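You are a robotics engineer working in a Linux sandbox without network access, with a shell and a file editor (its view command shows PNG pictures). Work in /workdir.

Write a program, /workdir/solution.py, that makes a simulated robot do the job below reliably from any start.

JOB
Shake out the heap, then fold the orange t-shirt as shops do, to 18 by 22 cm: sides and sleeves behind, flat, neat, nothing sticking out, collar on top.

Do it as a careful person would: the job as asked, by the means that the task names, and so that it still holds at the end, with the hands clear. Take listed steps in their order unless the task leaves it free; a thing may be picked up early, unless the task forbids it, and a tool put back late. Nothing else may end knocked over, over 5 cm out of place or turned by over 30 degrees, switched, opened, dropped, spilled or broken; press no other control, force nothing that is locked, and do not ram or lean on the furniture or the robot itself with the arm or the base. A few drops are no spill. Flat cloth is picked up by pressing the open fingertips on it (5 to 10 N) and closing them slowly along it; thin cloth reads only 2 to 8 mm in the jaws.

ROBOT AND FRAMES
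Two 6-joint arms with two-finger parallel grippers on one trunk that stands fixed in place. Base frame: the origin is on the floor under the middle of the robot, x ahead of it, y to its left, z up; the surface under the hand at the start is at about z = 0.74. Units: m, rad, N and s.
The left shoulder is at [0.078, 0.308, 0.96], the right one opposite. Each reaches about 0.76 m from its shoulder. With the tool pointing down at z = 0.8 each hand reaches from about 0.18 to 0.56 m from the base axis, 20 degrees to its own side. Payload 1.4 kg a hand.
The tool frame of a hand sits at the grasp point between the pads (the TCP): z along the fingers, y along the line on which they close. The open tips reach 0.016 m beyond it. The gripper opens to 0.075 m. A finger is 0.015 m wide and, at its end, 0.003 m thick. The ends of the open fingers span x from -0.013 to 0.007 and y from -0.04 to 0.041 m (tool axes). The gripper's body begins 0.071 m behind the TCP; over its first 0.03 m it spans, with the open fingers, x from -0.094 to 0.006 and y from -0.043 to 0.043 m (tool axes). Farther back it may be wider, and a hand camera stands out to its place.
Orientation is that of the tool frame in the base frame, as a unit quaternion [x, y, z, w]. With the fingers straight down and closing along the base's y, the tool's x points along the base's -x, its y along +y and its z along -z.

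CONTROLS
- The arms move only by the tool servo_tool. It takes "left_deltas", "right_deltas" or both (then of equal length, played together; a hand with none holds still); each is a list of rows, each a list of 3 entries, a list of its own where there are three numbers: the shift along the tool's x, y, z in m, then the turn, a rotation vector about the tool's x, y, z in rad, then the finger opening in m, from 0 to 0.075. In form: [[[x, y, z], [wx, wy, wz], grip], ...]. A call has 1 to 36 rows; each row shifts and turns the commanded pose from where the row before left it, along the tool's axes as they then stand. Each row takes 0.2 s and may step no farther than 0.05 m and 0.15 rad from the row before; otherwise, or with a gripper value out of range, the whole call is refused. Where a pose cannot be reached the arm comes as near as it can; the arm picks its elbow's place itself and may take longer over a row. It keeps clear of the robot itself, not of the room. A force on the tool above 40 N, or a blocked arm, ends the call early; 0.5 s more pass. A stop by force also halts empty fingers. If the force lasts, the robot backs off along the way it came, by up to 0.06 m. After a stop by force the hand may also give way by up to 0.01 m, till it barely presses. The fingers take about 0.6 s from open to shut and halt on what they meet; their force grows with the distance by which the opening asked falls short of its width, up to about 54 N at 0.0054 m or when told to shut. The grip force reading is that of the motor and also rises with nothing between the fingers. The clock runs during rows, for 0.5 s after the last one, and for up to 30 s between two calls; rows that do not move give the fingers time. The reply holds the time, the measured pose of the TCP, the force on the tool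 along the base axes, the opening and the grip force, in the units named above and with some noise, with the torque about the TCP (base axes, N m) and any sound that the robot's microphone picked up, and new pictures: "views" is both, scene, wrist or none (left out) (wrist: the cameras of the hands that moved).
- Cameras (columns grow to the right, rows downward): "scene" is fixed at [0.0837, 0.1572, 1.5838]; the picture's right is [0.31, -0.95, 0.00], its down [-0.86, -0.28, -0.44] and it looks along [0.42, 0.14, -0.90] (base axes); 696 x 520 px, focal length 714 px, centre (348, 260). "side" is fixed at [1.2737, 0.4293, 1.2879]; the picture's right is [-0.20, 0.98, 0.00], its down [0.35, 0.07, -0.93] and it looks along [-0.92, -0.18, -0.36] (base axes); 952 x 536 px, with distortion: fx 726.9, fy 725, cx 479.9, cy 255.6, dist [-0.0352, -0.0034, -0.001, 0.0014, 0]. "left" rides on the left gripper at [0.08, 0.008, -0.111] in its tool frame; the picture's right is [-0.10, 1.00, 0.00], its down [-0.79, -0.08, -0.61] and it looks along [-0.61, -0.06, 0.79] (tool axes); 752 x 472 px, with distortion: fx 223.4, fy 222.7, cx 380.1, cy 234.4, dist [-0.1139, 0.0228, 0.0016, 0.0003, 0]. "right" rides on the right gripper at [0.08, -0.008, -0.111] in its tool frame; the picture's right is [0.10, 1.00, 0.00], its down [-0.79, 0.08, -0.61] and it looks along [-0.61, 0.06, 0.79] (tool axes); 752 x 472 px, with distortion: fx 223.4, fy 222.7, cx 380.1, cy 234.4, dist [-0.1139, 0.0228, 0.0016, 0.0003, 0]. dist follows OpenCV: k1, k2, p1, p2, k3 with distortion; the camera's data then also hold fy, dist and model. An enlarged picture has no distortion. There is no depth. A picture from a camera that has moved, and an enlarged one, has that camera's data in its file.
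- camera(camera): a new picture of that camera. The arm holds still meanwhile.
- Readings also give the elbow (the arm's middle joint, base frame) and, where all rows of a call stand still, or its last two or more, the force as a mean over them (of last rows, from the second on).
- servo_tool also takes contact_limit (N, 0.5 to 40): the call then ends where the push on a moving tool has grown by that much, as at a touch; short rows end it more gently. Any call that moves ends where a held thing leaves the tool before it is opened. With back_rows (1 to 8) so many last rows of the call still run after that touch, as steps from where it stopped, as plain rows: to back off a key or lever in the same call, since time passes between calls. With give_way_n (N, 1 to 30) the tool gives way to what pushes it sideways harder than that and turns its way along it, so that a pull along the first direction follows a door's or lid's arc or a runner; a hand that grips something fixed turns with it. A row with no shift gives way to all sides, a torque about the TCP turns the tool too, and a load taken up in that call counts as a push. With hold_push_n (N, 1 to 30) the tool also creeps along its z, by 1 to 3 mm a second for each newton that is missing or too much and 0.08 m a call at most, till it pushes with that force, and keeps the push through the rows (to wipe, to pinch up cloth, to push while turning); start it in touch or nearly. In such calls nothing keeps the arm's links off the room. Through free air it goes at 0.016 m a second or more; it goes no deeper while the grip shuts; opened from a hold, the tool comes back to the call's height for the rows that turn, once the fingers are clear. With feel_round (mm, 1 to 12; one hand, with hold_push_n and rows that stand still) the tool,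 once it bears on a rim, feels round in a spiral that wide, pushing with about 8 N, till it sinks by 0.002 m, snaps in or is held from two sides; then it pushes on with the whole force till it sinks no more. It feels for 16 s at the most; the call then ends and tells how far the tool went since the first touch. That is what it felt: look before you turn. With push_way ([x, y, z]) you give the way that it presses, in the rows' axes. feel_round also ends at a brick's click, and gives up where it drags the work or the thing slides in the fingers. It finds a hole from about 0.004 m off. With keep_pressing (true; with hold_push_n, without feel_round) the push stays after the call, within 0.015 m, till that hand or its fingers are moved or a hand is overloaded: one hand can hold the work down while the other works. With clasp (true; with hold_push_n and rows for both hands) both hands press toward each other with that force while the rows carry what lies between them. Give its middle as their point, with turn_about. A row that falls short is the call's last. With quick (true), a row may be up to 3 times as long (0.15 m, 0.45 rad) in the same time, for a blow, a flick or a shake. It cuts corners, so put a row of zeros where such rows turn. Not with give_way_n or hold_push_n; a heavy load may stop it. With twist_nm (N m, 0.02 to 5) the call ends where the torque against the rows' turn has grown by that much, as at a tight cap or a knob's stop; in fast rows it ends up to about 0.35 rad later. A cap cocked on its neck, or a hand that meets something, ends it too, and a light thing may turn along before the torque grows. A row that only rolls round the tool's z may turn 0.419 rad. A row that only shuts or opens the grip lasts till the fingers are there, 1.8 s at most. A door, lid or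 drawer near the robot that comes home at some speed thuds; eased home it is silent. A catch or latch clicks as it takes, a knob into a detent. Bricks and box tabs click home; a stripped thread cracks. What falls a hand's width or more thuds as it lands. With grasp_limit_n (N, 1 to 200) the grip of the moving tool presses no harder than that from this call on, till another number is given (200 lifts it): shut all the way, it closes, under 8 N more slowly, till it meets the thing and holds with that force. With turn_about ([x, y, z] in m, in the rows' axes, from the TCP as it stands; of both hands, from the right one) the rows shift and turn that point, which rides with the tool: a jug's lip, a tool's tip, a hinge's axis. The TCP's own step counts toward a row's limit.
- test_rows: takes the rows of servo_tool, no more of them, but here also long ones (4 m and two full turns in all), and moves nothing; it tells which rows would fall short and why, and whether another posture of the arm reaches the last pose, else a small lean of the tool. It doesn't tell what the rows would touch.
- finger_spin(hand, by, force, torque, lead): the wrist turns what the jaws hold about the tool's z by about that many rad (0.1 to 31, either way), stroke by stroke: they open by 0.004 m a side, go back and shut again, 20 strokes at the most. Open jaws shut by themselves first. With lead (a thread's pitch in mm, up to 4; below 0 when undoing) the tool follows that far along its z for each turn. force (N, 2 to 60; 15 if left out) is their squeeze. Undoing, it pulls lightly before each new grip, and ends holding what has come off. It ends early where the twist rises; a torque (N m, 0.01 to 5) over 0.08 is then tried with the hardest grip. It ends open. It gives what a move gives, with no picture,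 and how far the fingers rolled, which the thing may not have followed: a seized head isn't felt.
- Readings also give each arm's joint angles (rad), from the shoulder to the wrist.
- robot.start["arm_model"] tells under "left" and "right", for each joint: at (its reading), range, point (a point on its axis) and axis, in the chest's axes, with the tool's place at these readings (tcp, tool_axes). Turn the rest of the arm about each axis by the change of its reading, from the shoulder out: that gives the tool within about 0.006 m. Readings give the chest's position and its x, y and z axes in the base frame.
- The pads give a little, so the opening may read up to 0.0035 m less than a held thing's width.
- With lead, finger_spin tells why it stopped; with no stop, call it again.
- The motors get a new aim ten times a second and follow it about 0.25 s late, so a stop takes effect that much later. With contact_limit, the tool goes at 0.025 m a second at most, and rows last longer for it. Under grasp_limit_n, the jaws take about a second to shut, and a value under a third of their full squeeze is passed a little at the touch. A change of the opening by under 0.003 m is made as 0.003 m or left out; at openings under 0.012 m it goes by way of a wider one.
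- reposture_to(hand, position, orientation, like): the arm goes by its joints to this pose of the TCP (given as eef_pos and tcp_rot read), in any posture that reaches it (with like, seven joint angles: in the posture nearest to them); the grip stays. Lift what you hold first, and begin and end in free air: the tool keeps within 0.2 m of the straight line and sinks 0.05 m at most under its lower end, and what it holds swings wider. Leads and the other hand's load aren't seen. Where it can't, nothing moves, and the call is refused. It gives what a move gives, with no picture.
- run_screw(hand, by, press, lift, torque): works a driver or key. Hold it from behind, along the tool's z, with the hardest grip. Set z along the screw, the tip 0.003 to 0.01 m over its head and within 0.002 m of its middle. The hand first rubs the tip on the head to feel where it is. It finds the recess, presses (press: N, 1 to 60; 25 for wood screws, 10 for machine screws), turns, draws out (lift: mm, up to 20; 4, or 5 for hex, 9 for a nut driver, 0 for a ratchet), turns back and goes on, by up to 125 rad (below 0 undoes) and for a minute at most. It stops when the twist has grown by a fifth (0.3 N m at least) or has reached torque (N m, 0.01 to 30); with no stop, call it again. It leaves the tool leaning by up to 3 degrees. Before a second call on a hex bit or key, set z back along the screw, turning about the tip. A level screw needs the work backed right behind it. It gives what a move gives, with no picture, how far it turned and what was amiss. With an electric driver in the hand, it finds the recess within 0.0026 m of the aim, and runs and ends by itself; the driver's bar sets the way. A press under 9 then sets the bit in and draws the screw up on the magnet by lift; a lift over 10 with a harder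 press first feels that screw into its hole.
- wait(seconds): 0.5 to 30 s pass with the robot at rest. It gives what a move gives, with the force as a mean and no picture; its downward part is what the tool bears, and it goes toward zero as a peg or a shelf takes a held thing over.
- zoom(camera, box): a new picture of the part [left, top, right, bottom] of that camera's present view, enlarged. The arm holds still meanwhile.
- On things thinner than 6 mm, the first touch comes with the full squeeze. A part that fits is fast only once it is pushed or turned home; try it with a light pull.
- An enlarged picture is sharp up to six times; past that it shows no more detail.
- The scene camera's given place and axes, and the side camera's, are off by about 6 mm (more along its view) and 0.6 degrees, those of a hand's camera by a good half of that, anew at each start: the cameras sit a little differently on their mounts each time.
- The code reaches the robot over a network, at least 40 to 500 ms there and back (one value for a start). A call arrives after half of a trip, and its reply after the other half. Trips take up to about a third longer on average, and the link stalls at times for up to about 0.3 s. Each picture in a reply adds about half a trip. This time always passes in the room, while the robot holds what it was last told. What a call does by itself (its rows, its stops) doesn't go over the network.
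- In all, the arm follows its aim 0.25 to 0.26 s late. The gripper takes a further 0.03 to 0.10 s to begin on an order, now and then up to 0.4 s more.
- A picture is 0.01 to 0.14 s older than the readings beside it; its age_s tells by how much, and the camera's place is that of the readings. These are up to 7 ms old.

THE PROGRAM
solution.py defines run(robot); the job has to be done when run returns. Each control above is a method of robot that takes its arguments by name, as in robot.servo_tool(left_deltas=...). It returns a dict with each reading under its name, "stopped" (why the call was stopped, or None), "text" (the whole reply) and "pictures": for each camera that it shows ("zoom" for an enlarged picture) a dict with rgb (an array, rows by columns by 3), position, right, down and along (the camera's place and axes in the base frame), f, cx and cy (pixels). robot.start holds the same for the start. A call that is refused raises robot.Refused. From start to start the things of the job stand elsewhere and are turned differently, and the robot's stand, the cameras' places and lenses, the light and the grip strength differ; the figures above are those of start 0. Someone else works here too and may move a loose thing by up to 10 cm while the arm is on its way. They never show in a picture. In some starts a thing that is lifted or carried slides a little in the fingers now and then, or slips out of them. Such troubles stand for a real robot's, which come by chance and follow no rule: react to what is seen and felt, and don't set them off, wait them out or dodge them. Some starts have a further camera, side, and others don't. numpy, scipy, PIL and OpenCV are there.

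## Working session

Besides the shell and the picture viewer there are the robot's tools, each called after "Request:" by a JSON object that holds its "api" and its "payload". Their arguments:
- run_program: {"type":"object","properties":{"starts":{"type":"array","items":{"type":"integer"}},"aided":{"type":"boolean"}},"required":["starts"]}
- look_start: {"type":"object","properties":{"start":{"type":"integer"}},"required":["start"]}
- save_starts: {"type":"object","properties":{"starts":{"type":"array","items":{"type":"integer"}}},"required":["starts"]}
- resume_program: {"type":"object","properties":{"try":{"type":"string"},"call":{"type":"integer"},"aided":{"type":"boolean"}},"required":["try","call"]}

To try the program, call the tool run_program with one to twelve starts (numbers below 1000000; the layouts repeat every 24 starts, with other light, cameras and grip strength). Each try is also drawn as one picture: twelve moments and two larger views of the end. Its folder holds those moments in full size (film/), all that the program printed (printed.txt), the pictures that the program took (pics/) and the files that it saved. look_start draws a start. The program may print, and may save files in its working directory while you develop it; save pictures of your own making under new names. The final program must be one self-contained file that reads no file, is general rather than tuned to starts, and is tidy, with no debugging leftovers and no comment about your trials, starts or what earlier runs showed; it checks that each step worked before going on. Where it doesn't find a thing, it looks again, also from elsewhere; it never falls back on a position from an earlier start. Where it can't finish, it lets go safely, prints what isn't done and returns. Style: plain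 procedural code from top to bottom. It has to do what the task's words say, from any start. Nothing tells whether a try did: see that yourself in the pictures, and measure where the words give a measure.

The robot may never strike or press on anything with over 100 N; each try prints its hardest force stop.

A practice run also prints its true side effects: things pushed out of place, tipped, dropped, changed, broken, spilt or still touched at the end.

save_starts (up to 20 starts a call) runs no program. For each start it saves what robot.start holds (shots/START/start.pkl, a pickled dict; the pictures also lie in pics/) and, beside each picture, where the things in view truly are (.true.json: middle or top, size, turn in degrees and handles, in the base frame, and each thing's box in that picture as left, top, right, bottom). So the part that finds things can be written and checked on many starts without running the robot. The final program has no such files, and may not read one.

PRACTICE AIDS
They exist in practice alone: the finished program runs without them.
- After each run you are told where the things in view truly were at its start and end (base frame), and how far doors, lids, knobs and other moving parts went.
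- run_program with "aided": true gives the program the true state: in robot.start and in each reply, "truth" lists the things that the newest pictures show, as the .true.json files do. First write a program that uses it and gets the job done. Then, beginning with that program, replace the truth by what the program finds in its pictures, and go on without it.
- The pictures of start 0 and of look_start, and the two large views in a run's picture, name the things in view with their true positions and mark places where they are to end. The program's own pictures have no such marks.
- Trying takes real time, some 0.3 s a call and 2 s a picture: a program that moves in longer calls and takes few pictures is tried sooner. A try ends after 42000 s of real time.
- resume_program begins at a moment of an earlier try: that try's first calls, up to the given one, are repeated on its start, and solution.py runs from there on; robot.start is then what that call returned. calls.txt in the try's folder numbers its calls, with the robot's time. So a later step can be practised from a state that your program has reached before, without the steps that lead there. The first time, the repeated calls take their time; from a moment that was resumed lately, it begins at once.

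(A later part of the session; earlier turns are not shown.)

View /workdir/view/a.png

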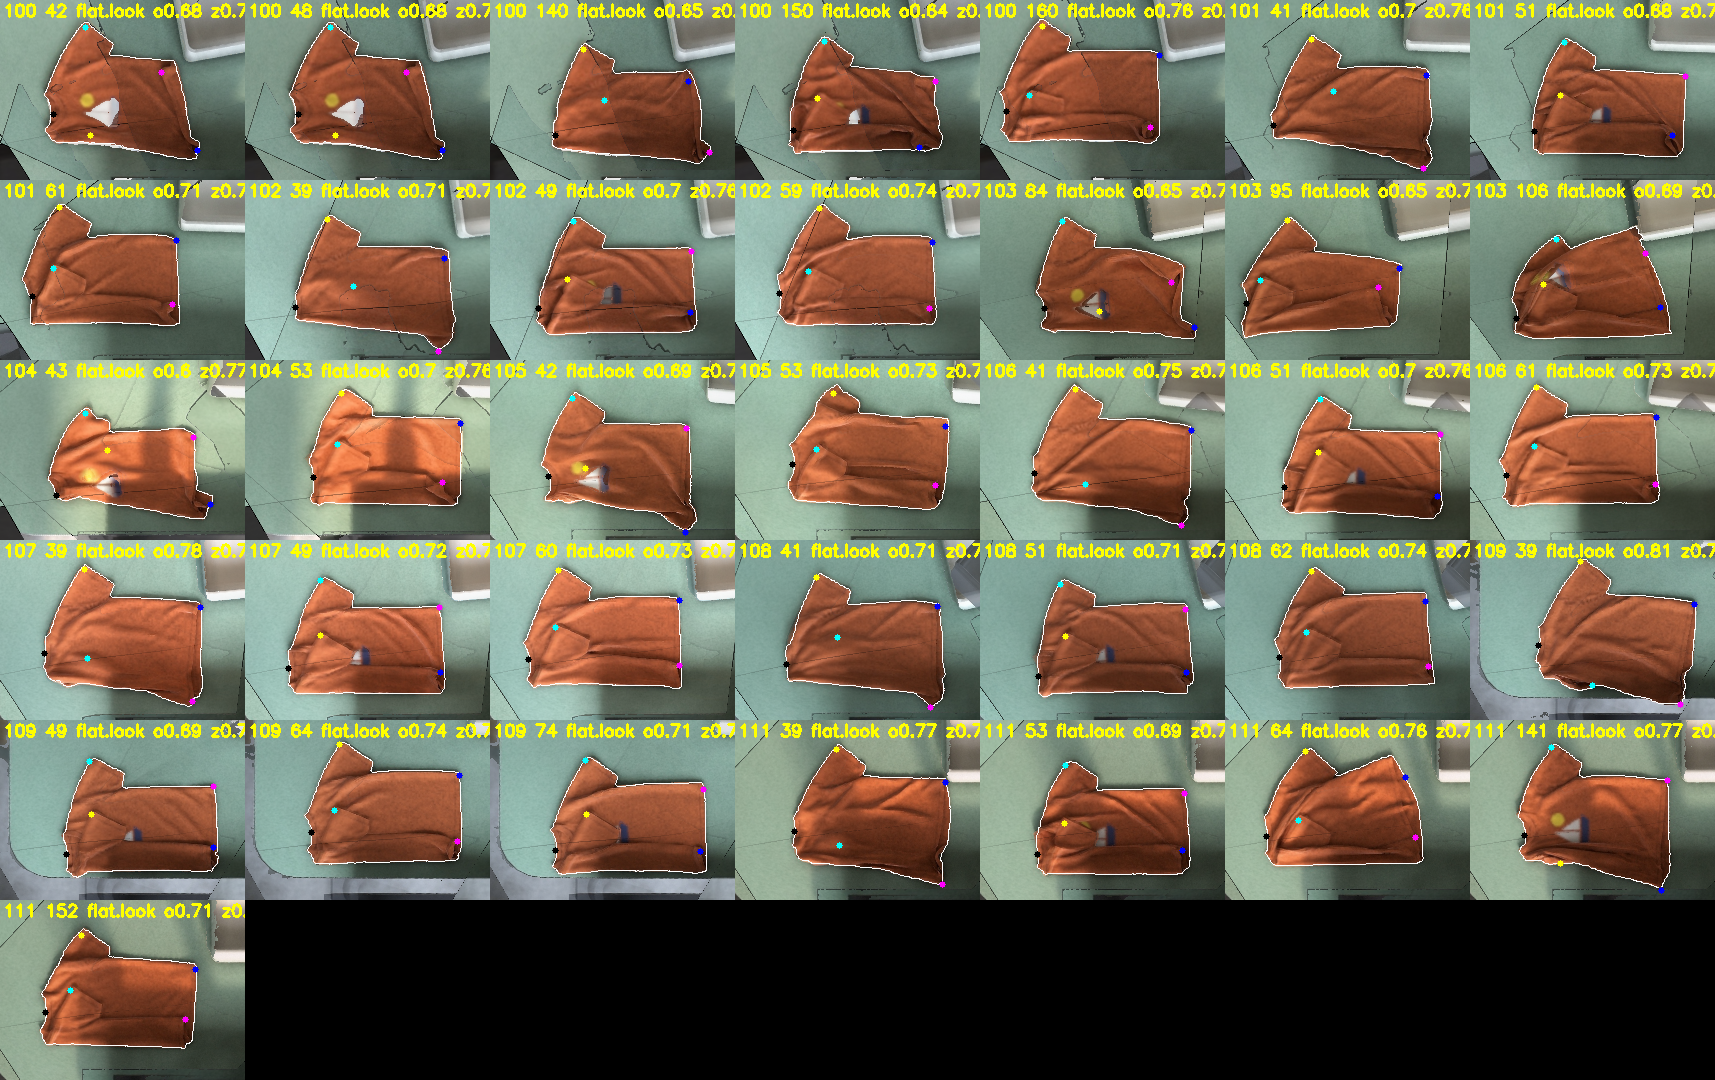

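```bash
cd /workdir/dev; wc -l core.py hands.py job.py devlog.py; cat core.py
```

```text
  409 core.py
  239 hands.py
  579 job.py
   52 devlog.py
 1279 total
"""Shakes out a heaped t-shirt and folds it as shops do. Lengths are in m, in the base frame."""
from itertools import product

import cv2
import numpy as np
from scipy.ndimage import distance_transform_edt
from scipy.spatial.distance import cdist
from scipy.spatial.transform import Rotation

HANDS = ("left", "right")
ARM_BASE = {"left": np.array([0.06, 0.3]), "right": np.array([0.06, -0.3])}
TABLE = 0.74
FINGERTIP = 0.016
UP = np.array([0.0, 0.0, 1.0])

CELL = 0.002
GRID_ORIGIN = np.array([0.04, -0.40])
GRID_SHAPE = (400, 660)
GRID = GRID_ORIGIN + CELL * np.stack(np.indices(GRID_SHAPE), -1)

aim = {}      # hand -> the commanded position, orientation and opening
reading = {}  # the newest readings
droop = {}    # hand -> how far it truly is turned from its reading, in the wrist's axes
shift = {}    # hand -> how far it truly is from its reading, near the table
cast = {}     # camera -> the table's tint in its pictures
table = {}    # the map of the table's speckle, and where the table is free


class Setback(Exception):
    """A step did not work; the shirt has to be looked at and taken up anew."""


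def unit(vector):
    return vector / np.linalg.norm(vector)


def direction(angle):
    return np.array([np.cos(angle), np.sin(angle)])


def angle_of(vector):
    return np.arctan2(vector[1], vector[0])


def turn(vector):
    return Rotation.from_rotvec(vector).as_matrix()


def at(xy, z):
    return np.array([xy[0], xy[1], z])


# ---------------------------------------------------------------- arms

def facing(heading, tilt=0.0):
    """Fingers down, closing across the heading, their tips tilted toward it."""
    return Rotation.from_euler("ZY", [heading, np.pi - tilt]).as_matrix()


def wrist_angles(hand, position, orientation):
    """The tool's pitch in the arm's plane, its lean out of that plane, and its roll."""
    x, y, z = orientation.T
    out = at(unit((position - 0.166 * z - 0.044 * x)[:2] - ARM_BASE[hand]), 0)
    pitch = np.arctan2(z @ out, -z[2])
    back = -out * np.cos(pitch) - UP * np.sin(pitch)
    return np.array([pitch, np.arcsin(z @ np.cross(UP, out)), np.arctan2(-back @ y, back @ x)])


def tool_axes(hand, position, pitch, lean, roll):
    """The orientation that these wrist angles give at this position."""
    span = position[:2] - ARM_BASE[hand]
    aside = 0.166 * np.sin(lean) + 0.044 * np.sin(roll) * np.cos(lean)
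    azimuth = angle_of(span) - np.arcsin(np.clip(aside / np.linalg.norm(span), -1, 1))
    return Rotation.from_euler("ZY", [azimuth, np.pi - pitch]).as_matrix() @ \
        Rotation.from_euler("XZ", [-lean, roll]).as_matrix()


def reach_margin(hand, position, pitch, lean, roll):
    """Above zero where the arm reaches the pose; the pitch may be an array."""
    aside = 0.166 * np.sin(lean) + 0.044 * np.sin(roll) * np.cos(lean)
    along = 0.074 + 0.166 * np.cos(lean) - 0.044 * np.sin(roll) * np.sin(lean)
    back = 0.044 * np.cos(roll)
    radius = np.sqrt(max(np.sum((position[:2] - ARM_BASE[hand]) ** 2) - aside ** 2, 0))
    out = radius - along * np.sin(pitch) + back * np.cos(pitch) - 0.02
    up = position[2] + along * np.cos(pitch) + back * np.sin(pitch) - 0.96
    stretch = np.hypot(out, up)
    upper, fore, d = 0.264, 0.2522, np.clip(stretch, 0.02, 0.516)
    shoulder = np.arctan2(out, up) - np.arccos((upper ** 2 + d ** 2 - fore ** 2) / (2 * upper * d))
    elbow = np.pi + 0.24 - np.arccos((upper ** 2 + fore ** 2 - d ** 2) / (2 * upper * fore))
    wrist = np.pi - pitch - shoulder - elbow
    return np.min([(0.504 - stretch) * 10, 1.49 - abs(wrist), 3.0 - elbow, 2.0 - shoulder, shoulder + 1.45], 0)


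def reachable(hand, position, angles):
    """These wrist angles, with the pitch changed as little as the arm needs to get there."""
    pitches = angles[0] + np.array(sorted(np.arange(-95, 96) * 0.02, key=abs))
    margins = reach_margin(hand, position, pitches, *angles[1:])
    return np.array([pitches[np.argmax(np.minimum(margins, 0))], angles[1], np.clip(angles[2], -2.0, 2.0)])


def path_to(hand, start, goal, fractions):
    """Reachable poses along the straight line from one aim to the next."""
    first = wrist_angles(hand, *start[:2])
    last = reachable(hand, goal[0], wrist_angles(hand, *goal[:2]))
    poses = []
    for f in fractions:
        position = start[0] + f * (goal[0] - start[0])
        angles = reachable(hand, position, first + f * (last - first))
        poses.append((position, tool_axes(hand, position, *angles), start[2] + f * (goal[2] - start[2])))
    return poses


def rows_through(poses):
    """The rows of servo_tool that lead through these poses."""
    return [[(a[1].T @ (b[0] - a[0])).tolist(), Rotation.from_matrix(a[1].T @ b[1]).as_rotvec().tolist(),
             float(np.clip(b[2], 0, 0.075))] for a, b in zip(poses, poses[1:])]


def to(position=None, orientation=None, opening=None):
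    """A hand's next aim; what is left out stays."""
    return None if position is None else np.array(position, float), orientation, opening


def take_readings(reply):
    reading.update({key: value for key, value in reply.items() if key != "pictures"})


def measured(hand):
    return np.array(reading[hand + "_eef_pos"]), Rotation.from_quat(reading[hand + "_tcp_rot"]).as_matrix()


def move(robot, *waypoints, step=0.048, views="none", lag=0.04, **options):
    """Moves through waypoints, each {hand: to(...)}, and gives the last reply's pictures."""
    hands = [hand for hand in HANDS if any(hand in waypoint for waypoint in waypoints)]
    poses = {hand: [aim[hand]] for hand in hands}
    widest_turn = 0.44 if options.get("quick") else 0.147
    for waypoint in waypoints:
        starts = {hand: poses[hand][-1] for hand in hands}
        goals = {hand: [old if new is None else new for old, new in zip(starts[hand], waypoint.get(hand, to()))]
                 for hand in hands}
        count = max(1, *(int(np.linalg.norm(goals[h][0] - starts[h][0]) / step + 0.99) for h in hands))
        for _ in range(8):
            legs = {h: path_to(h, starts[h], goals[h], np.arange(1, count + 1) / count) for h in hands}
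            widest = max(np.linalg.norm(row[1]) for h in hands for row in rows_through([starts[h]] + legs[h]))
            if widest < widest_turn:
                break
            count = int(count * min(widest / widest_turn, 4) + 1)
        for hand in hands:
            poses[hand] += legs[hand]
    rows = {hand: rows_through(poses[hand]) for hand in hands}
    total = len(rows[hands[0]])
    for first in range(0, total, 36):
        last = min(first + 36, total)
        reply = robot.servo_tool(views=views if last == total else "none", **options,
                                 **{hand + "_deltas": rows[hand][first:last] for hand in hands})
        take_readings(reply)
        aim.update({hand: poses[hand][last] for hand in hands})
        astray = max(np.linalg.norm(measured(hand)[0] - aim[hand][0]) for hand in hands)
        if reply["stopped"] or astray > lag:
            aim.update({hand: measured(hand) + aim[hand][2:] for hand in hands})
            raise Setback(reply["stopped"] or "a hand fell short of its aim")
    return reply["pictures"]


# ---------------------------------------------------------------- pictures

def project(view, points):
    """The pixels at which a view shows these points; far outside it for points that it can't show."""
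    local = (points - view["position"]).astype(np.float32) @ view["axes"].astype(np.float32)
    depth = np.maximum(local[..., 2], 1e-3)
    x, y = local[..., 0] / depth, local[..., 1] / depth
    r2 = np.minimum(x * x + y * y, 6)
    k1, k2, p1, p2, k3 = map(float, view.get("dist", np.zeros(5)))
    radial = 1 + r2 * (k1 + r2 * (k2 + r2 * k3))
    u = view["cx"] + view["f"] * (x * radial + 2 * p1 * x * y + p2 * (r2 + 2 * x * x))
    v = view["cy"] + view.get("fy", view["f"]) * (y * radial + p1 * (r2 + 2 * y * y) + 2 * p2 * x * y)
    return np.stack([np.where(r2 < 6, u, -1e3), v], -1) - 0.5


def place_view(view, error):
    """Puts a view's camera where it truly is: turned about its pivot and shifted by the six errors."""
    rotation = turn(error[:3])
    view["error"] = error
    view["axes"] = rotation @ view["read_axes"]
    view["position"] = view["pivot"] + rotation @ (view["read_position"] - view["pivot"]) + error[3:]


def tints_of(image):
    """How magenta and how warm each pixel is, and the logarithm of its brightness."""
    red, green, blue = cv2.split(np.log(image.astype(np.float32) + 3))
    return cv2.merge([red + blue - 2 * green, red - blue]), np.maximum(red, green)


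def table_tint(camera, image):
    """The tint that the green table has in this camera."""
    tints, light = tints_of(cv2.blur(image, (4, 4))[::6, ::6])
    tints = tints[light > 3.8]
    if camera not in cast:
        cast[camera] = np.median(tints[tints[:, 0] < np.percentile(tints[:, 0], 25)], 0)
    for _ in range(3):
        alike = tints[np.linalg.norm(tints - cast[camera], axis=1) < 0.12]
        if len(alike) > 800:
            cast[camera] = np.median(alike, 0)
    return cast[camera]


def new_view(camera, picture):
    """A picture with its camera's place as far as it is known so far."""
    view = dict(picture, camera=camera, table_tint=table_tint(camera, picture["rgb"]),
                arms=np.concatenate([arm_balls(hand) for hand in HANDS]), read_position=np.array(picture["position"]),
                read_axes=np.array([picture[key] for key in ("right", "down", "along")]).T)
    if camera in HANDS:
        view["pivot"], orientation = measured(camera)
        view["wrist"] = wrist_axes(camera, view["pivot"], orientation)
        view["doubt"] = np.array([0.025 if "texture" in table else 0.06] * 3 + [0.005] * 3)
        view["guess"] = np.r_[view["wrist"] @ droop[camera], 0, 0, 0]
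    else:
        view["pivot"] = view["read_position"]
        view["doubt"] = np.array([0.01] * 3 + [0.007] * 3)
        view["guess"] = table.get("scene_error", np.zeros(6))
    place_view(view, view["guess"])
    return view


def arm_balls(hand):
    """Balls (x, y, z, radius) that cover an arm from its fingertips to its elbow."""
    position, orientation = measured(hand)
    gripper = np.array([(0, 0, 0.005), (-0.03, 0, -0.08), (-0.09, 0, -0.12), (-0.02, 0, -0.17)])
    gripper = position + gripper @ orientation.T
    joints = np.vstack([gripper, gripper[-1] + 0.07 * UP, reading[hand + "_elbow"]])
    joints = np.c_[joints, (0.015, 0.06, 0.06, 0.08, 0.08, 0.07)]
    return np.concatenate([np.linspace(a, b, 6) for a, b in zip(joints, joints[1:])])


def hidden(view):
    """Where on the grid an arm may stand between the camera and the table."""
    coarse = GRID[2::4, 2::4]
    rays = np.dstack([coarse, np.full(coarse.shape[:2], TABLE)]) - view["position"]
    centres, radii = view["arms"][:, :3] - view["position"], view["arms"][:, 3]
    ahead = rays @ centres.T / np.linalg.norm(rays, axis=2, keepdims=True)
    behind_ball = (ahead > 0) & (np.sum(centres ** 2, 1) - ahead ** 2 < radii ** 2)
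    return cv2.resize(behind_ball.any(2).astype(np.uint8), GRID_SHAPE[::-1]) > 0


def wrist_axes(hand, position, orientation):
    """The tool's axes without its roll."""
    return orientation @ turn([0, 0, -wrist_angles(hand, position, orientation)[2]])


def from_above(view, height=0.0):
    """The view's picture laid on the grid, for things of this height."""
    coarse = GRID[1::4, 1::4] + CELL / 2
    pixels = project(view, np.dstack([coarse, np.full(coarse.shape[:2], TABLE + height)]))
    pixels = cv2.resize(pixels.astype(np.float32), GRID_SHAPE[::-1])
    return cv2.remap(view["rgb"], pixels, None, cv2.INTER_LINEAR)


def disc(radius):
    return cv2.getStructuringElement(cv2.MORPH_ELLIPSE, (2 * round(radius / CELL) + 1,) * 2)


def shaped(mask, operation, radius):
    return cv2.morphologyEx(mask.astype(np.uint8), operation, disc(radius)) > 0


def colours(view, height=0.0):
    """Masks, on the grid, of the bare table and of the orange cloth."""
    tints, light = tints_of(cv2.GaussianBlur(from_above(view, height), (0, 0), 0.7))
    magenta, warmth = cv2.split(tints - view["table_tint"])
    bare = (abs(magenta) < 0.15) & (abs(warmth) < 0.3) & (light > 3.3)
    return bare, (warmth > 0.55) & (magenta > 0.05) & (magenta < np.minimum(0.82 * warmth, 0.85)) & (light > 3.3)


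def speckle(view):
    """The table's fine texture in this view, and how much each cell of it is worth."""
    image = from_above(view)
    bare = shaped(shaped(colours(view)[0], cv2.MORPH_CLOSE, 0.002), cv2.MORPH_ERODE, 0.006).astype(np.float32)
    light = np.log(image.sum(2, dtype=np.float32) + 10)
    ground = cv2.GaussianBlur(light * bare, (0, 0), 3) / (cv2.GaussianBlur(bare, (0, 0), 3) + 1e-6)
    texture = np.clip(cv2.GaussianBlur(light, (0, 0), 0.8) - ground, -0.03, 0.03) * bare
    height = view["position"][2] - TABLE
    pixel = (np.sum((GRID - view["position"][:2]) ** 2, -1) + height ** 2) / height / view["f"]
    return texture, (bare * (pixel < 0.006) / (1 + (pixel / CELL) ** 4)).astype(np.float32)


def matches(first, second, search):
    """Pairs of points at which two speckle maps show the same spot of the table."""
    half, reach = 14, round(search / CELL)
    cover = [cv2.blur((worth > 0).astype(np.float32), (2 * half + 1,) * 2) for _, worth in (first, second)]
    edge, pairs = half + reach, []
    spots = np.argwhere(((cover[0] > 0.9) & (cover[1] > 0.7))[edge:-edge:14, edge:-edge:14]) * 14 + edge
    for i, j in spots[::len(spots) // 120 + 1]:
        score = cv2.matchTemplate(second[0][i - edge:i + edge + 1, j - edge:j + edge + 1],
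                                  first[0][i - half:i + half + 1, j - half:j + half + 1], cv2.TM_CCOEFF_NORMED)
        _, best, _, (b, a) = cv2.minMaxLoc(score)
        if best > 0.28 + 3 * search and 0 < a < 2 * reach and 0 < b < 2 * reach:
            before, after = score[[a - 1, a], [b, b - 1]], score[[a + 1, a], [b, b + 1]]
            peak = (after - before) / (2 * (2 * best - before - after) + 1e-9)
            pairs.append([GRID[i, j], GRID[i, j] + CELL * (peak + (a - reach, b - reach))])
    return np.array(pairs).reshape(-1, 2, 2)


def on_table(view, rays):
    """Where rays of a view meet the table, and how these points move with its six errors."""
    rays = rays @ view["axes"].T
    points = view["position"] + rays * (TABLE - view["position"][2]) / rays[:, 2:]
    arms = points - view["pivot"] - view["error"][3:]
    motion = np.stack([np.cross(axis, arms) for axis in np.eye(3)] + [arms * 0 + axis for axis in np.eye(3)], -1)
    return points[:, :2], motion[:, :2] - (rays[:, :2] / rays[:, 2:])[..., None] * motion[:, 2:]


def rays_to(view, points):
    return (np.c_[points, np.full(len(points), TABLE)] - view["position"]) @ view["axes"]


def align(views, search):
    """Corrects the cameras' places so that the table's speckle agrees with the map, or else among the views."""
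    maps = [speckle(view) for view in views]
    if "texture" in table:
        known = (table["texture"] / (table["worth"] + 1e-6), table["worth"])
        links = [(a, None, matches(maps[a], known, search)) for a in range(len(views))]
    else:
        links = [(a, b, matches(maps[a], maps[b], search)) for a in range(len(views)) for b in range(a)]
    links = [(a, b, rays_to(views[a], pairs[:, 0]), pairs[:, 1] if b is None else rays_to(views[b], pairs[:, 1]))
             for a, b, pairs in links if len(pairs) > 4]
    prior = np.concatenate([view["doubt"] for view in views]) ** -2.0
    for tolerance in np.geomspace(search / 2, 0.001, 8):
        normal, gradient = np.diag(prior), prior * np.concatenate([view["error"] - view["guess"] for view in views])
        agreed = np.zeros(len(views))
        for a, b, rays, other in links:
            slope = np.zeros((len(rays), 2, len(views), 6))
            points, slope[:, :, a] = on_table(views[a], rays)
            if b is not None:
                other, motion = on_table(views[b], other)
                slope[:, :, b] = -motion
            gaps = points - other
            trust = 1 / (1 + np.sum(gaps ** 2, 1) / tolerance ** 2)
            agreed[[a, a if b is None else b]] += np.sum(trust > 0.3)
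            slope = slope.reshape(gaps.size, -1)
            weighted = slope.T * np.repeat(trust, 2) / 0.002 ** 2
            normal, gradient = normal + weighted @ slope, gradient + weighted @ gaps.ravel()
        for view, change in zip(views, np.linalg.solve(normal, gradient).reshape(-1, 6)):
            place_view(view, view["error"] - change)
    for view, count in zip(views, agreed):
        view["agreed"] = count


def remember(view):
    """Adds an aligned view to the map of the table and to what is known of its camera."""
    texture, worth = speckle(view)
    table["texture"] = table.get("texture", 0) + texture * worth
    table["worth"] = table.get("worth", 0) + worth
    if view["camera"] in HANDS:
        droop[view["camera"]] = view["wrist"].T @ view["error"][:3]
    else:
        table["scene_error"] = view["error"]


def views_of(pictures):
    """The pictures of a reply, each with its camera's true place."""
    views = [new_view(camera, picture) for camera, picture in pictures.items()]
    for view in (view for view in views if view["camera"] in HANDS):
        for searches in ((0.02,), (0.05, 0.02)):
            place_view(view, view["guess"])
            for search in searches:
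                align([view], search)
            if view["agreed"] >= 20:
                remember(view)
                break
        if view["agreed"] < 8:
            place_view(view, view["guess"])
    return views


def shirt_mask(views, height=0.003):
    """The shirt's outline from above: what some view shows orange and none shows bare, its print filled in."""
    seen = [colours(view, height) for view in views]
    bare = np.any([shaped(masks[0] & ~hidden(view), cv2.MORPH_OPEN, 0.002) for view, masks in zip(views, seen)], 0)
    cloth = np.any([masks[1] for masks in seen], 0) & ~bare & table["top"]
    outlines = cv2.findContours(shaped(cloth, cv2.MORPH_OPEN, 0.002).astype(np.uint8), cv2.RETR_EXTERNAL,
                                cv2.CHAIN_APPROX_SIMPLE)[0]
    mask = np.zeros(GRID_SHAPE, np.uint8)
    if outlines:
        cv2.drawContours(mask, [max(outlines, key=cv2.contourArea)], 0, 1, -1)
    return (mask > 0) & ~bare


def hull_of(mask):
    hull = np.zeros(GRID_SHAPE, np.uint8)
    if mask.any():
        cv2.fillConvexPoly(hull, cv2.convexHull(cv2.findNonZero(mask.astype(np.uint8))), 1)
    return hull > 0


def chart_table(views):
    """Aligns the first views with each other and notes where the table is."""
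    for search in (0.05, 0.014, 0.008):
        align(views, search)
    for view in views:
        remember(view)
    table["top"] = shaped(hull_of(table["worth"] > 0.05), cv2.MORPH_DILATE, 0.02)


def chart_room(views, mask):
    """Notes where no other thing stands; the parts that the arms may hide stay as the first views showed them."""
    bare = shaped(np.any([colours(view)[0] for view in views], 0), cv2.MORPH_OPEN, 0.01)
    free = shaped(bare | shaped(mask, cv2.MORPH_DILATE, 0.02), cv2.MORPH_CLOSE, 0.03)
    free = table["free"] = np.where((GRID[..., 0] > 0.4) & (GRID[..., 1] > -0.08), free, table.get("free", free))
    table["room"] = CELL * (distance_transform_edt(free) - distance_transform_edt(~free))
```

```bash
cd /workdir/dev; cat hands.py
```

```text
# ---------------------------------------------------------------- handling cloth

HULL = np.array([[x, y, z] for x in (-0.094, -0.045, 0.006) for y in (-0.055, 0, 0.055) for z in (-0.075, -0.12)] +
                [[0.1, y, z] for y in (-0.025, 0.025) for z in (-0.1, -0.13)] + [[0, -0.04, -0.2], [0, 0.04, -0.2]])
BEAM = np.array([0.172, 0.47, 0.89])
BRISK = {"quick": True, "step": 0.08}
SQUEEZE = {"grasp_limit_n": 45}


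def wrapped(angle):
    return (angle + np.pi) % (2 * np.pi) - np.pi


def cells(points):
    """The grid's indices of these points."""
    indices = np.clip(np.round((points[..., :2] - GRID_ORIGIN) / CELL), 0, np.array(GRID_SHAPE) - 1).astype(int)
    return indices[..., 0], indices[..., 1]


def headed(hand, position, heading, opening=None, tilt=0.0):
    """An aim with the fingers down and as near to this heading as the wrist turns."""
    radial = angle_of(np.asarray(position[:2]) - ARM_BASE[hand])
    return to(position, facing(radial + np.clip(wrapped(heading - radial), -1.85, 1.85), tilt), opening)


def tilt_of(orientation):
    return np.arcsin(-orientation[2, 0])


def ways_to_stand(hand, spot, closing, heading, tilt):
    """The best orientations in which the fingertips reach a spot on the table, clear of the robot's beam and of
    other things, closing as nearly as they can along a direction, near to a heading and a tilt; with their costs."""
    changes, sides, tilts = np.meshgrid(np.arange(-1.5, 1.51, 0.125), (-1, 1), np.arange(-0.52, 0.62, 0.08))
    headings = angle_of(closing) + sides * np.pi / 2 + changes
    costs = (3 * abs(changes) + abs(tilts - tilt) + 0.4 * abs(wrapped(headings - heading))).ravel()
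    orientations = Rotation.from_euler("ZY", np.c_[headings.ravel(), np.pi - tilts.ravel()]).as_matrix()
    positions = at(spot, TABLE) - FINGERTIP * orientations[:, :, 2]
    hulls = positions[:, None] + HULL @ orientations.transpose(0, 2, 1)
    touching = (table["room"][cells(hulls)] < 0.03) & (hulls[..., 0] > 0.4) & (hulls[..., 2] < TABLE + 0.1)
    clear = ~np.any(touching | np.all(hulls < BEAM, 2), 1)
    ways = []
    for k in sorted(np.flatnonzero(clear), key=costs.__getitem__):
        wrist = wrist_angles(hand, positions[k], orientations[k])
        if abs(wrist[2]) < 1.9 and all(reach_margin(hand, positions[k] + UP * dz, *wrist) > 0 for dz in (-0.02, 0.03)):
            ways.append((costs[k], orientations[k], hulls[k]))
            if len(ways) == 60:
                break
    return ways


def stances_for(wishes):
    """An orientation for each hand's wish (spot, closing, heading, tilt), such that the hands keep apart."""
    ways = [ways_to_stand(hand, *wishes[hand]) if hand in wishes else
            [(0, aim[hand][1], aim[hand][0] + HULL @ aim[hand][1].T)] for hand in HANDS]
    for left, right in sorted(product(*ways), key=lambda both: both[0][0] + both[1][0]):
        leaning_apart = min(tilt_of(left[1]), tilt_of(right[1])) > 0.5
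        if cdist(left[2], right[2]).min() > (0.015 if leaning_apart else 0.05):
            return {hand: way[1] for hand, way in zip(HANDS, (left, right)) if hand in wishes}
    raise Setback("the hands can't reach the cloth")


def tips_at(hand, spot, height, orientation, opening=None):
    """The aim that truly brings the fingertips this high over a spot."""
    position = at(spot, TABLE + height) - FINGERTIP * orientation[:, 2] - shift[hand]
    return to(position, turn(-wrist_axes(hand, position, orientation) @ droop[hand]) @ orientation, opening)


def above(hand, height):
    return to(aim[hand][0] + UP * height)


def hover(robot, spots, stances, opening):
    """Brings the hands just over their spots and gives what each one's camera sees from there."""
    shift.update({hand: np.zeros(3) for hand in spots})
    ways = [{hand: tips_at(hand, spots[hand], height, stances[hand], opening) for hand in spots}
            for height in (0.135, 0.085, 0.06, 0.055)]
    views = {view["camera"]: view for view in views_of(move(robot, *ways, views="wrist", **BRISK))}
    for hand in spots:
        shift[hand] = views[hand]["error"][3:] + (measured(hand)[0] - aim[hand][0]) * [0.5, 0.5, 0]
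    return views


def press_and_close(robot, spots, stances):
    """Presses the open fingertips on their spots and closes them; an arm is softer the farther it reaches."""
    depths = {hand: 0.007 + 0.045 * np.sum((spots[hand] - ARM_BASE[hand]) ** 2) for hand in spots}
    ways = [{hand: tips_at(hand, spots[hand], height - share * depths[hand], stances[hand]) for hand in spots}
            for height, share in ((0.033, 0), (0.018, 0), (0.008, 0), (0.005, 0.5), (0.001, 1), (0, 1))]
    shut = {hand: to(opening=0.0) for hand in spots}
    try:
        move(robot, *ways, shut, lag=0.05, **SQUEEZE)
    except Setback:  # stopped by the force of the table: the fingers are down already
        move(robot, shut, **SQUEEZE)


def farthest(mask, way, near=None, within=0.0):
    """The point of a mask that lies farthest in a direction, of those near a point if one is given."""
    points = GRID[mask]
    if near is not None:
        points = points[np.linalg.norm(points - near, axis=1) < within]
    if len(points) < 30:
        raise Setback("no cloth is where it was expected")
    return points[np.argpartition(points @ way, -5)[-5:]].mean(0)


def tip_of(mask, way):
    """The outline's farthest corner in a direction, and the way that it points."""
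    points, tip = GRID[mask], None
    for _ in range(2):
        tip = farthest(mask, way, tip, 0.05)
        outward = unit(tip - points[np.linalg.norm(points - tip, axis=1) < 0.045].mean(0))
        way = unit(way + outward)
    return tip, unit(way + outward)


def corner_near(mask, point, outward):
    return farthest(mask, outward, point, 0.045)


def end_near(mask, point, outward):
    return farthest(mask, outward, point, 0.16)


def edge_near(mask, point, outward):
    """Where the line through a point leaves the outline."""
    ahead, aside = ((GRID[mask] - point) @ np.array([outward, outward[::-1] * (-1, 1)]).T).T
    ahead = ahead[(abs(aside) < 0.005) & (abs(ahead) < 0.045)]
    if len(ahead) < 10:
        raise Setback("no cloth is where it was expected")
    return point + outward * np.sort(ahead)[-3]


def grip(point, outward, heading, find=corner_near, inward=None, aside=0.0, tilt=0.0):
    """Where to pinch: beside a point of the outline that is looked for again from near, closing along inward."""
    return {"point": point, "outward": outward, "heading": heading, "find": find, "aside": aside, "tilt": tilt,
            "inward": -outward if inward is None else inward}


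def holds_cloth(hand, thickness=0.0006):
    return aim[hand][2] == 0 and reading[hand + "_width"] > thickness


def check_hold(hands):
    for hand in hands:
        if not holds_cloth(hand):
            raise Setback("the %s hand holds no cloth" % hand)


def plan_pinch(grips, inset):
    """The spots this far inside the cloth's edge, and the hands' stances over them."""
    spots = {hand: g["point"] + g["aside"] + g["inward"] * inset for hand, g in grips.items()}
    return spots, stances_for({hand: (spots[hand], g["inward"], g["heading"], g["tilt"]) for hand, g in grips.items()})


def pinch(robot, grips, bite=0.028, overhang=0.009):
    """Pinches up all layers of the cloth's edge, the outer finger overhanging it; gives the points under the inner
    fingers, with the hands' orientations."""
    held = {}
    for _ in range(4):
        gap, moved = bite + overhang, 0
        views = hover(robot, *plan_pinch(grips, bite - gap / 2), gap)
        for hand, g in grips.items():
            found = g["find"](shirt_mask([views[hand]]), g["point"], g["outward"])
            note('  pinch', hand, g['point'], 'moved', (found - g['point']) * 1000, 'agreed', views[hand]['agreed'], 'shift', shift[hand] * 1000)
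            g["point"], moved = found, max(moved, np.linalg.norm(found - g["point"]))
        snap(list(views.values()), None, [g['point'] for g in grips.values()], '.pinch')
        if moved > 0.035:
            continue
        spots, stances = plan_pinch(grips, bite - gap / 2)
        for hand, g in grips.items():
            closing = stances[hand][:2, 1]
            held[hand] = spots[hand] + np.sign(closing @ g["inward"]) * closing * gap / 2, stances[hand]
        press_and_close(robot, spots, stances)
        for h in grips: note('  closed', h, 'bite', bite, overhang, 'head', round(np.degrees(wrapped(angle_of(stances[h][:2, 1]) - np.pi / 2))), 'tilt', round(np.arccos(-stances[h][2, 2]), 2), 'off', round(np.degrees(np.arccos(min(1, abs(stances[h][:2, 1] @ grips[h]['inward']))))), 'lag', (measured(h)[0] - aim[h][0]) * 1000, reading[h + '_ft_force'][2], 'w', reading[h + '_width'], reading[h + '_finger_force'])  #dev
        grips = {hand: g for hand, g in grips.items() if not holds_cloth(hand, 0.0012)}
        if not grips:
            return held
        let_go(robot, grips)
        bite, overhang = bite + 0.008, overhang - 0.003
    raise Setback("the fingers catch no cloth")


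def shake(robot, hands):
    """Flaps the hanging cloth to and fro."""
    rest = {hand: aim[hand][0] for hand in hands}
    swings = ({hand: to(rest[hand] + (0.07 * swing, 0, 0)) for hand in hands} for swing in (1, -1, 1, -1, 1, -1, 0))
    move(robot, *swings, step=0.145, lag=0.15, quick=True)
    move(robot, *[{hand: to() for hand in hands}] * 2, lag=0.06)
    note('  settled', DEV['stage'], told())
    check_hold(hands)


def drawn_back(hand, height):
    """The hand's aim, drawn back along its fingers till it is at least this high."""
    position, orientation, _ = aim[hand]
    return to(position - orientation[:, 2] * max(height - position[2], 0) / max(-orientation[2, 2], 0.7))


def let_go(robot, hands):
    move(robot, {hand: to(opening=0.04) for hand in hands},
         {hand: drawn_back(hand, aim[hand][0][2] + 0.06) for hand in hands}, lag=0.06)


def brush_off(robot, ways):
    """Lets go close over the table, and strokes the pinched edges flat in these directions."""
    move(robot, {hand: to(opening=0.016) for hand in ways},
         {hand: to(aim[hand][0] + at(0.02 * way, 0.004), None, 0.04) for hand, way in ways.items()},
         {hand: to(aim[hand][0] + at(0.03 * way, 0.05)) for hand, way in ways.items()}, lag=0.06)


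def span():
    return np.linalg.norm(measured("left")[0] - measured("right")[0])


def stretch(robot):
    """Draws the hands apart till the cloth between them is just taut, and gives their distance."""
    while True:
        check_hold(HANDS)
        apart = aim["left"][0] - aim["right"][0]
        note('  stretch', np.linalg.norm(apart), span())
        if np.linalg.norm(apart) - span() > 0.0105 or span() > 0.53:
            return span()
        step = 0.016 * unit(apart)
        move(robot, {"left": to(aim["left"][0] + step), "right": to(aim["right"][0] - step)})


def carry_over(robot, start, orientation, target):
    """The left hand carries a pinched edge over in an arc, and brushes it flat in letting go."""
    closing = orientation[:2, 1]
    arrival = stances_for({"left": (target, closing, angle_of(closing) - np.pi / 2, tilt_of(orientation))})["left"]
    ways = []
    for angle in np.linspace(0.7, np.pi, 6):
        spot = start + (target - start) * (1 - np.cos(angle)) / 2
        height = 0.006 * (1 + angle / np.pi) + (0.012 + 0.3 * np.linalg.norm(target - start)) * np.sin(angle)
        ways.append({"left": tips_at("left", spot, height, orientation if angle < 1.5 else arrival)})
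    move(robot, *ways, step=0.035)
    check_hold(["left"])
    brush_off(robot, {"left": unit(target - start)})
```

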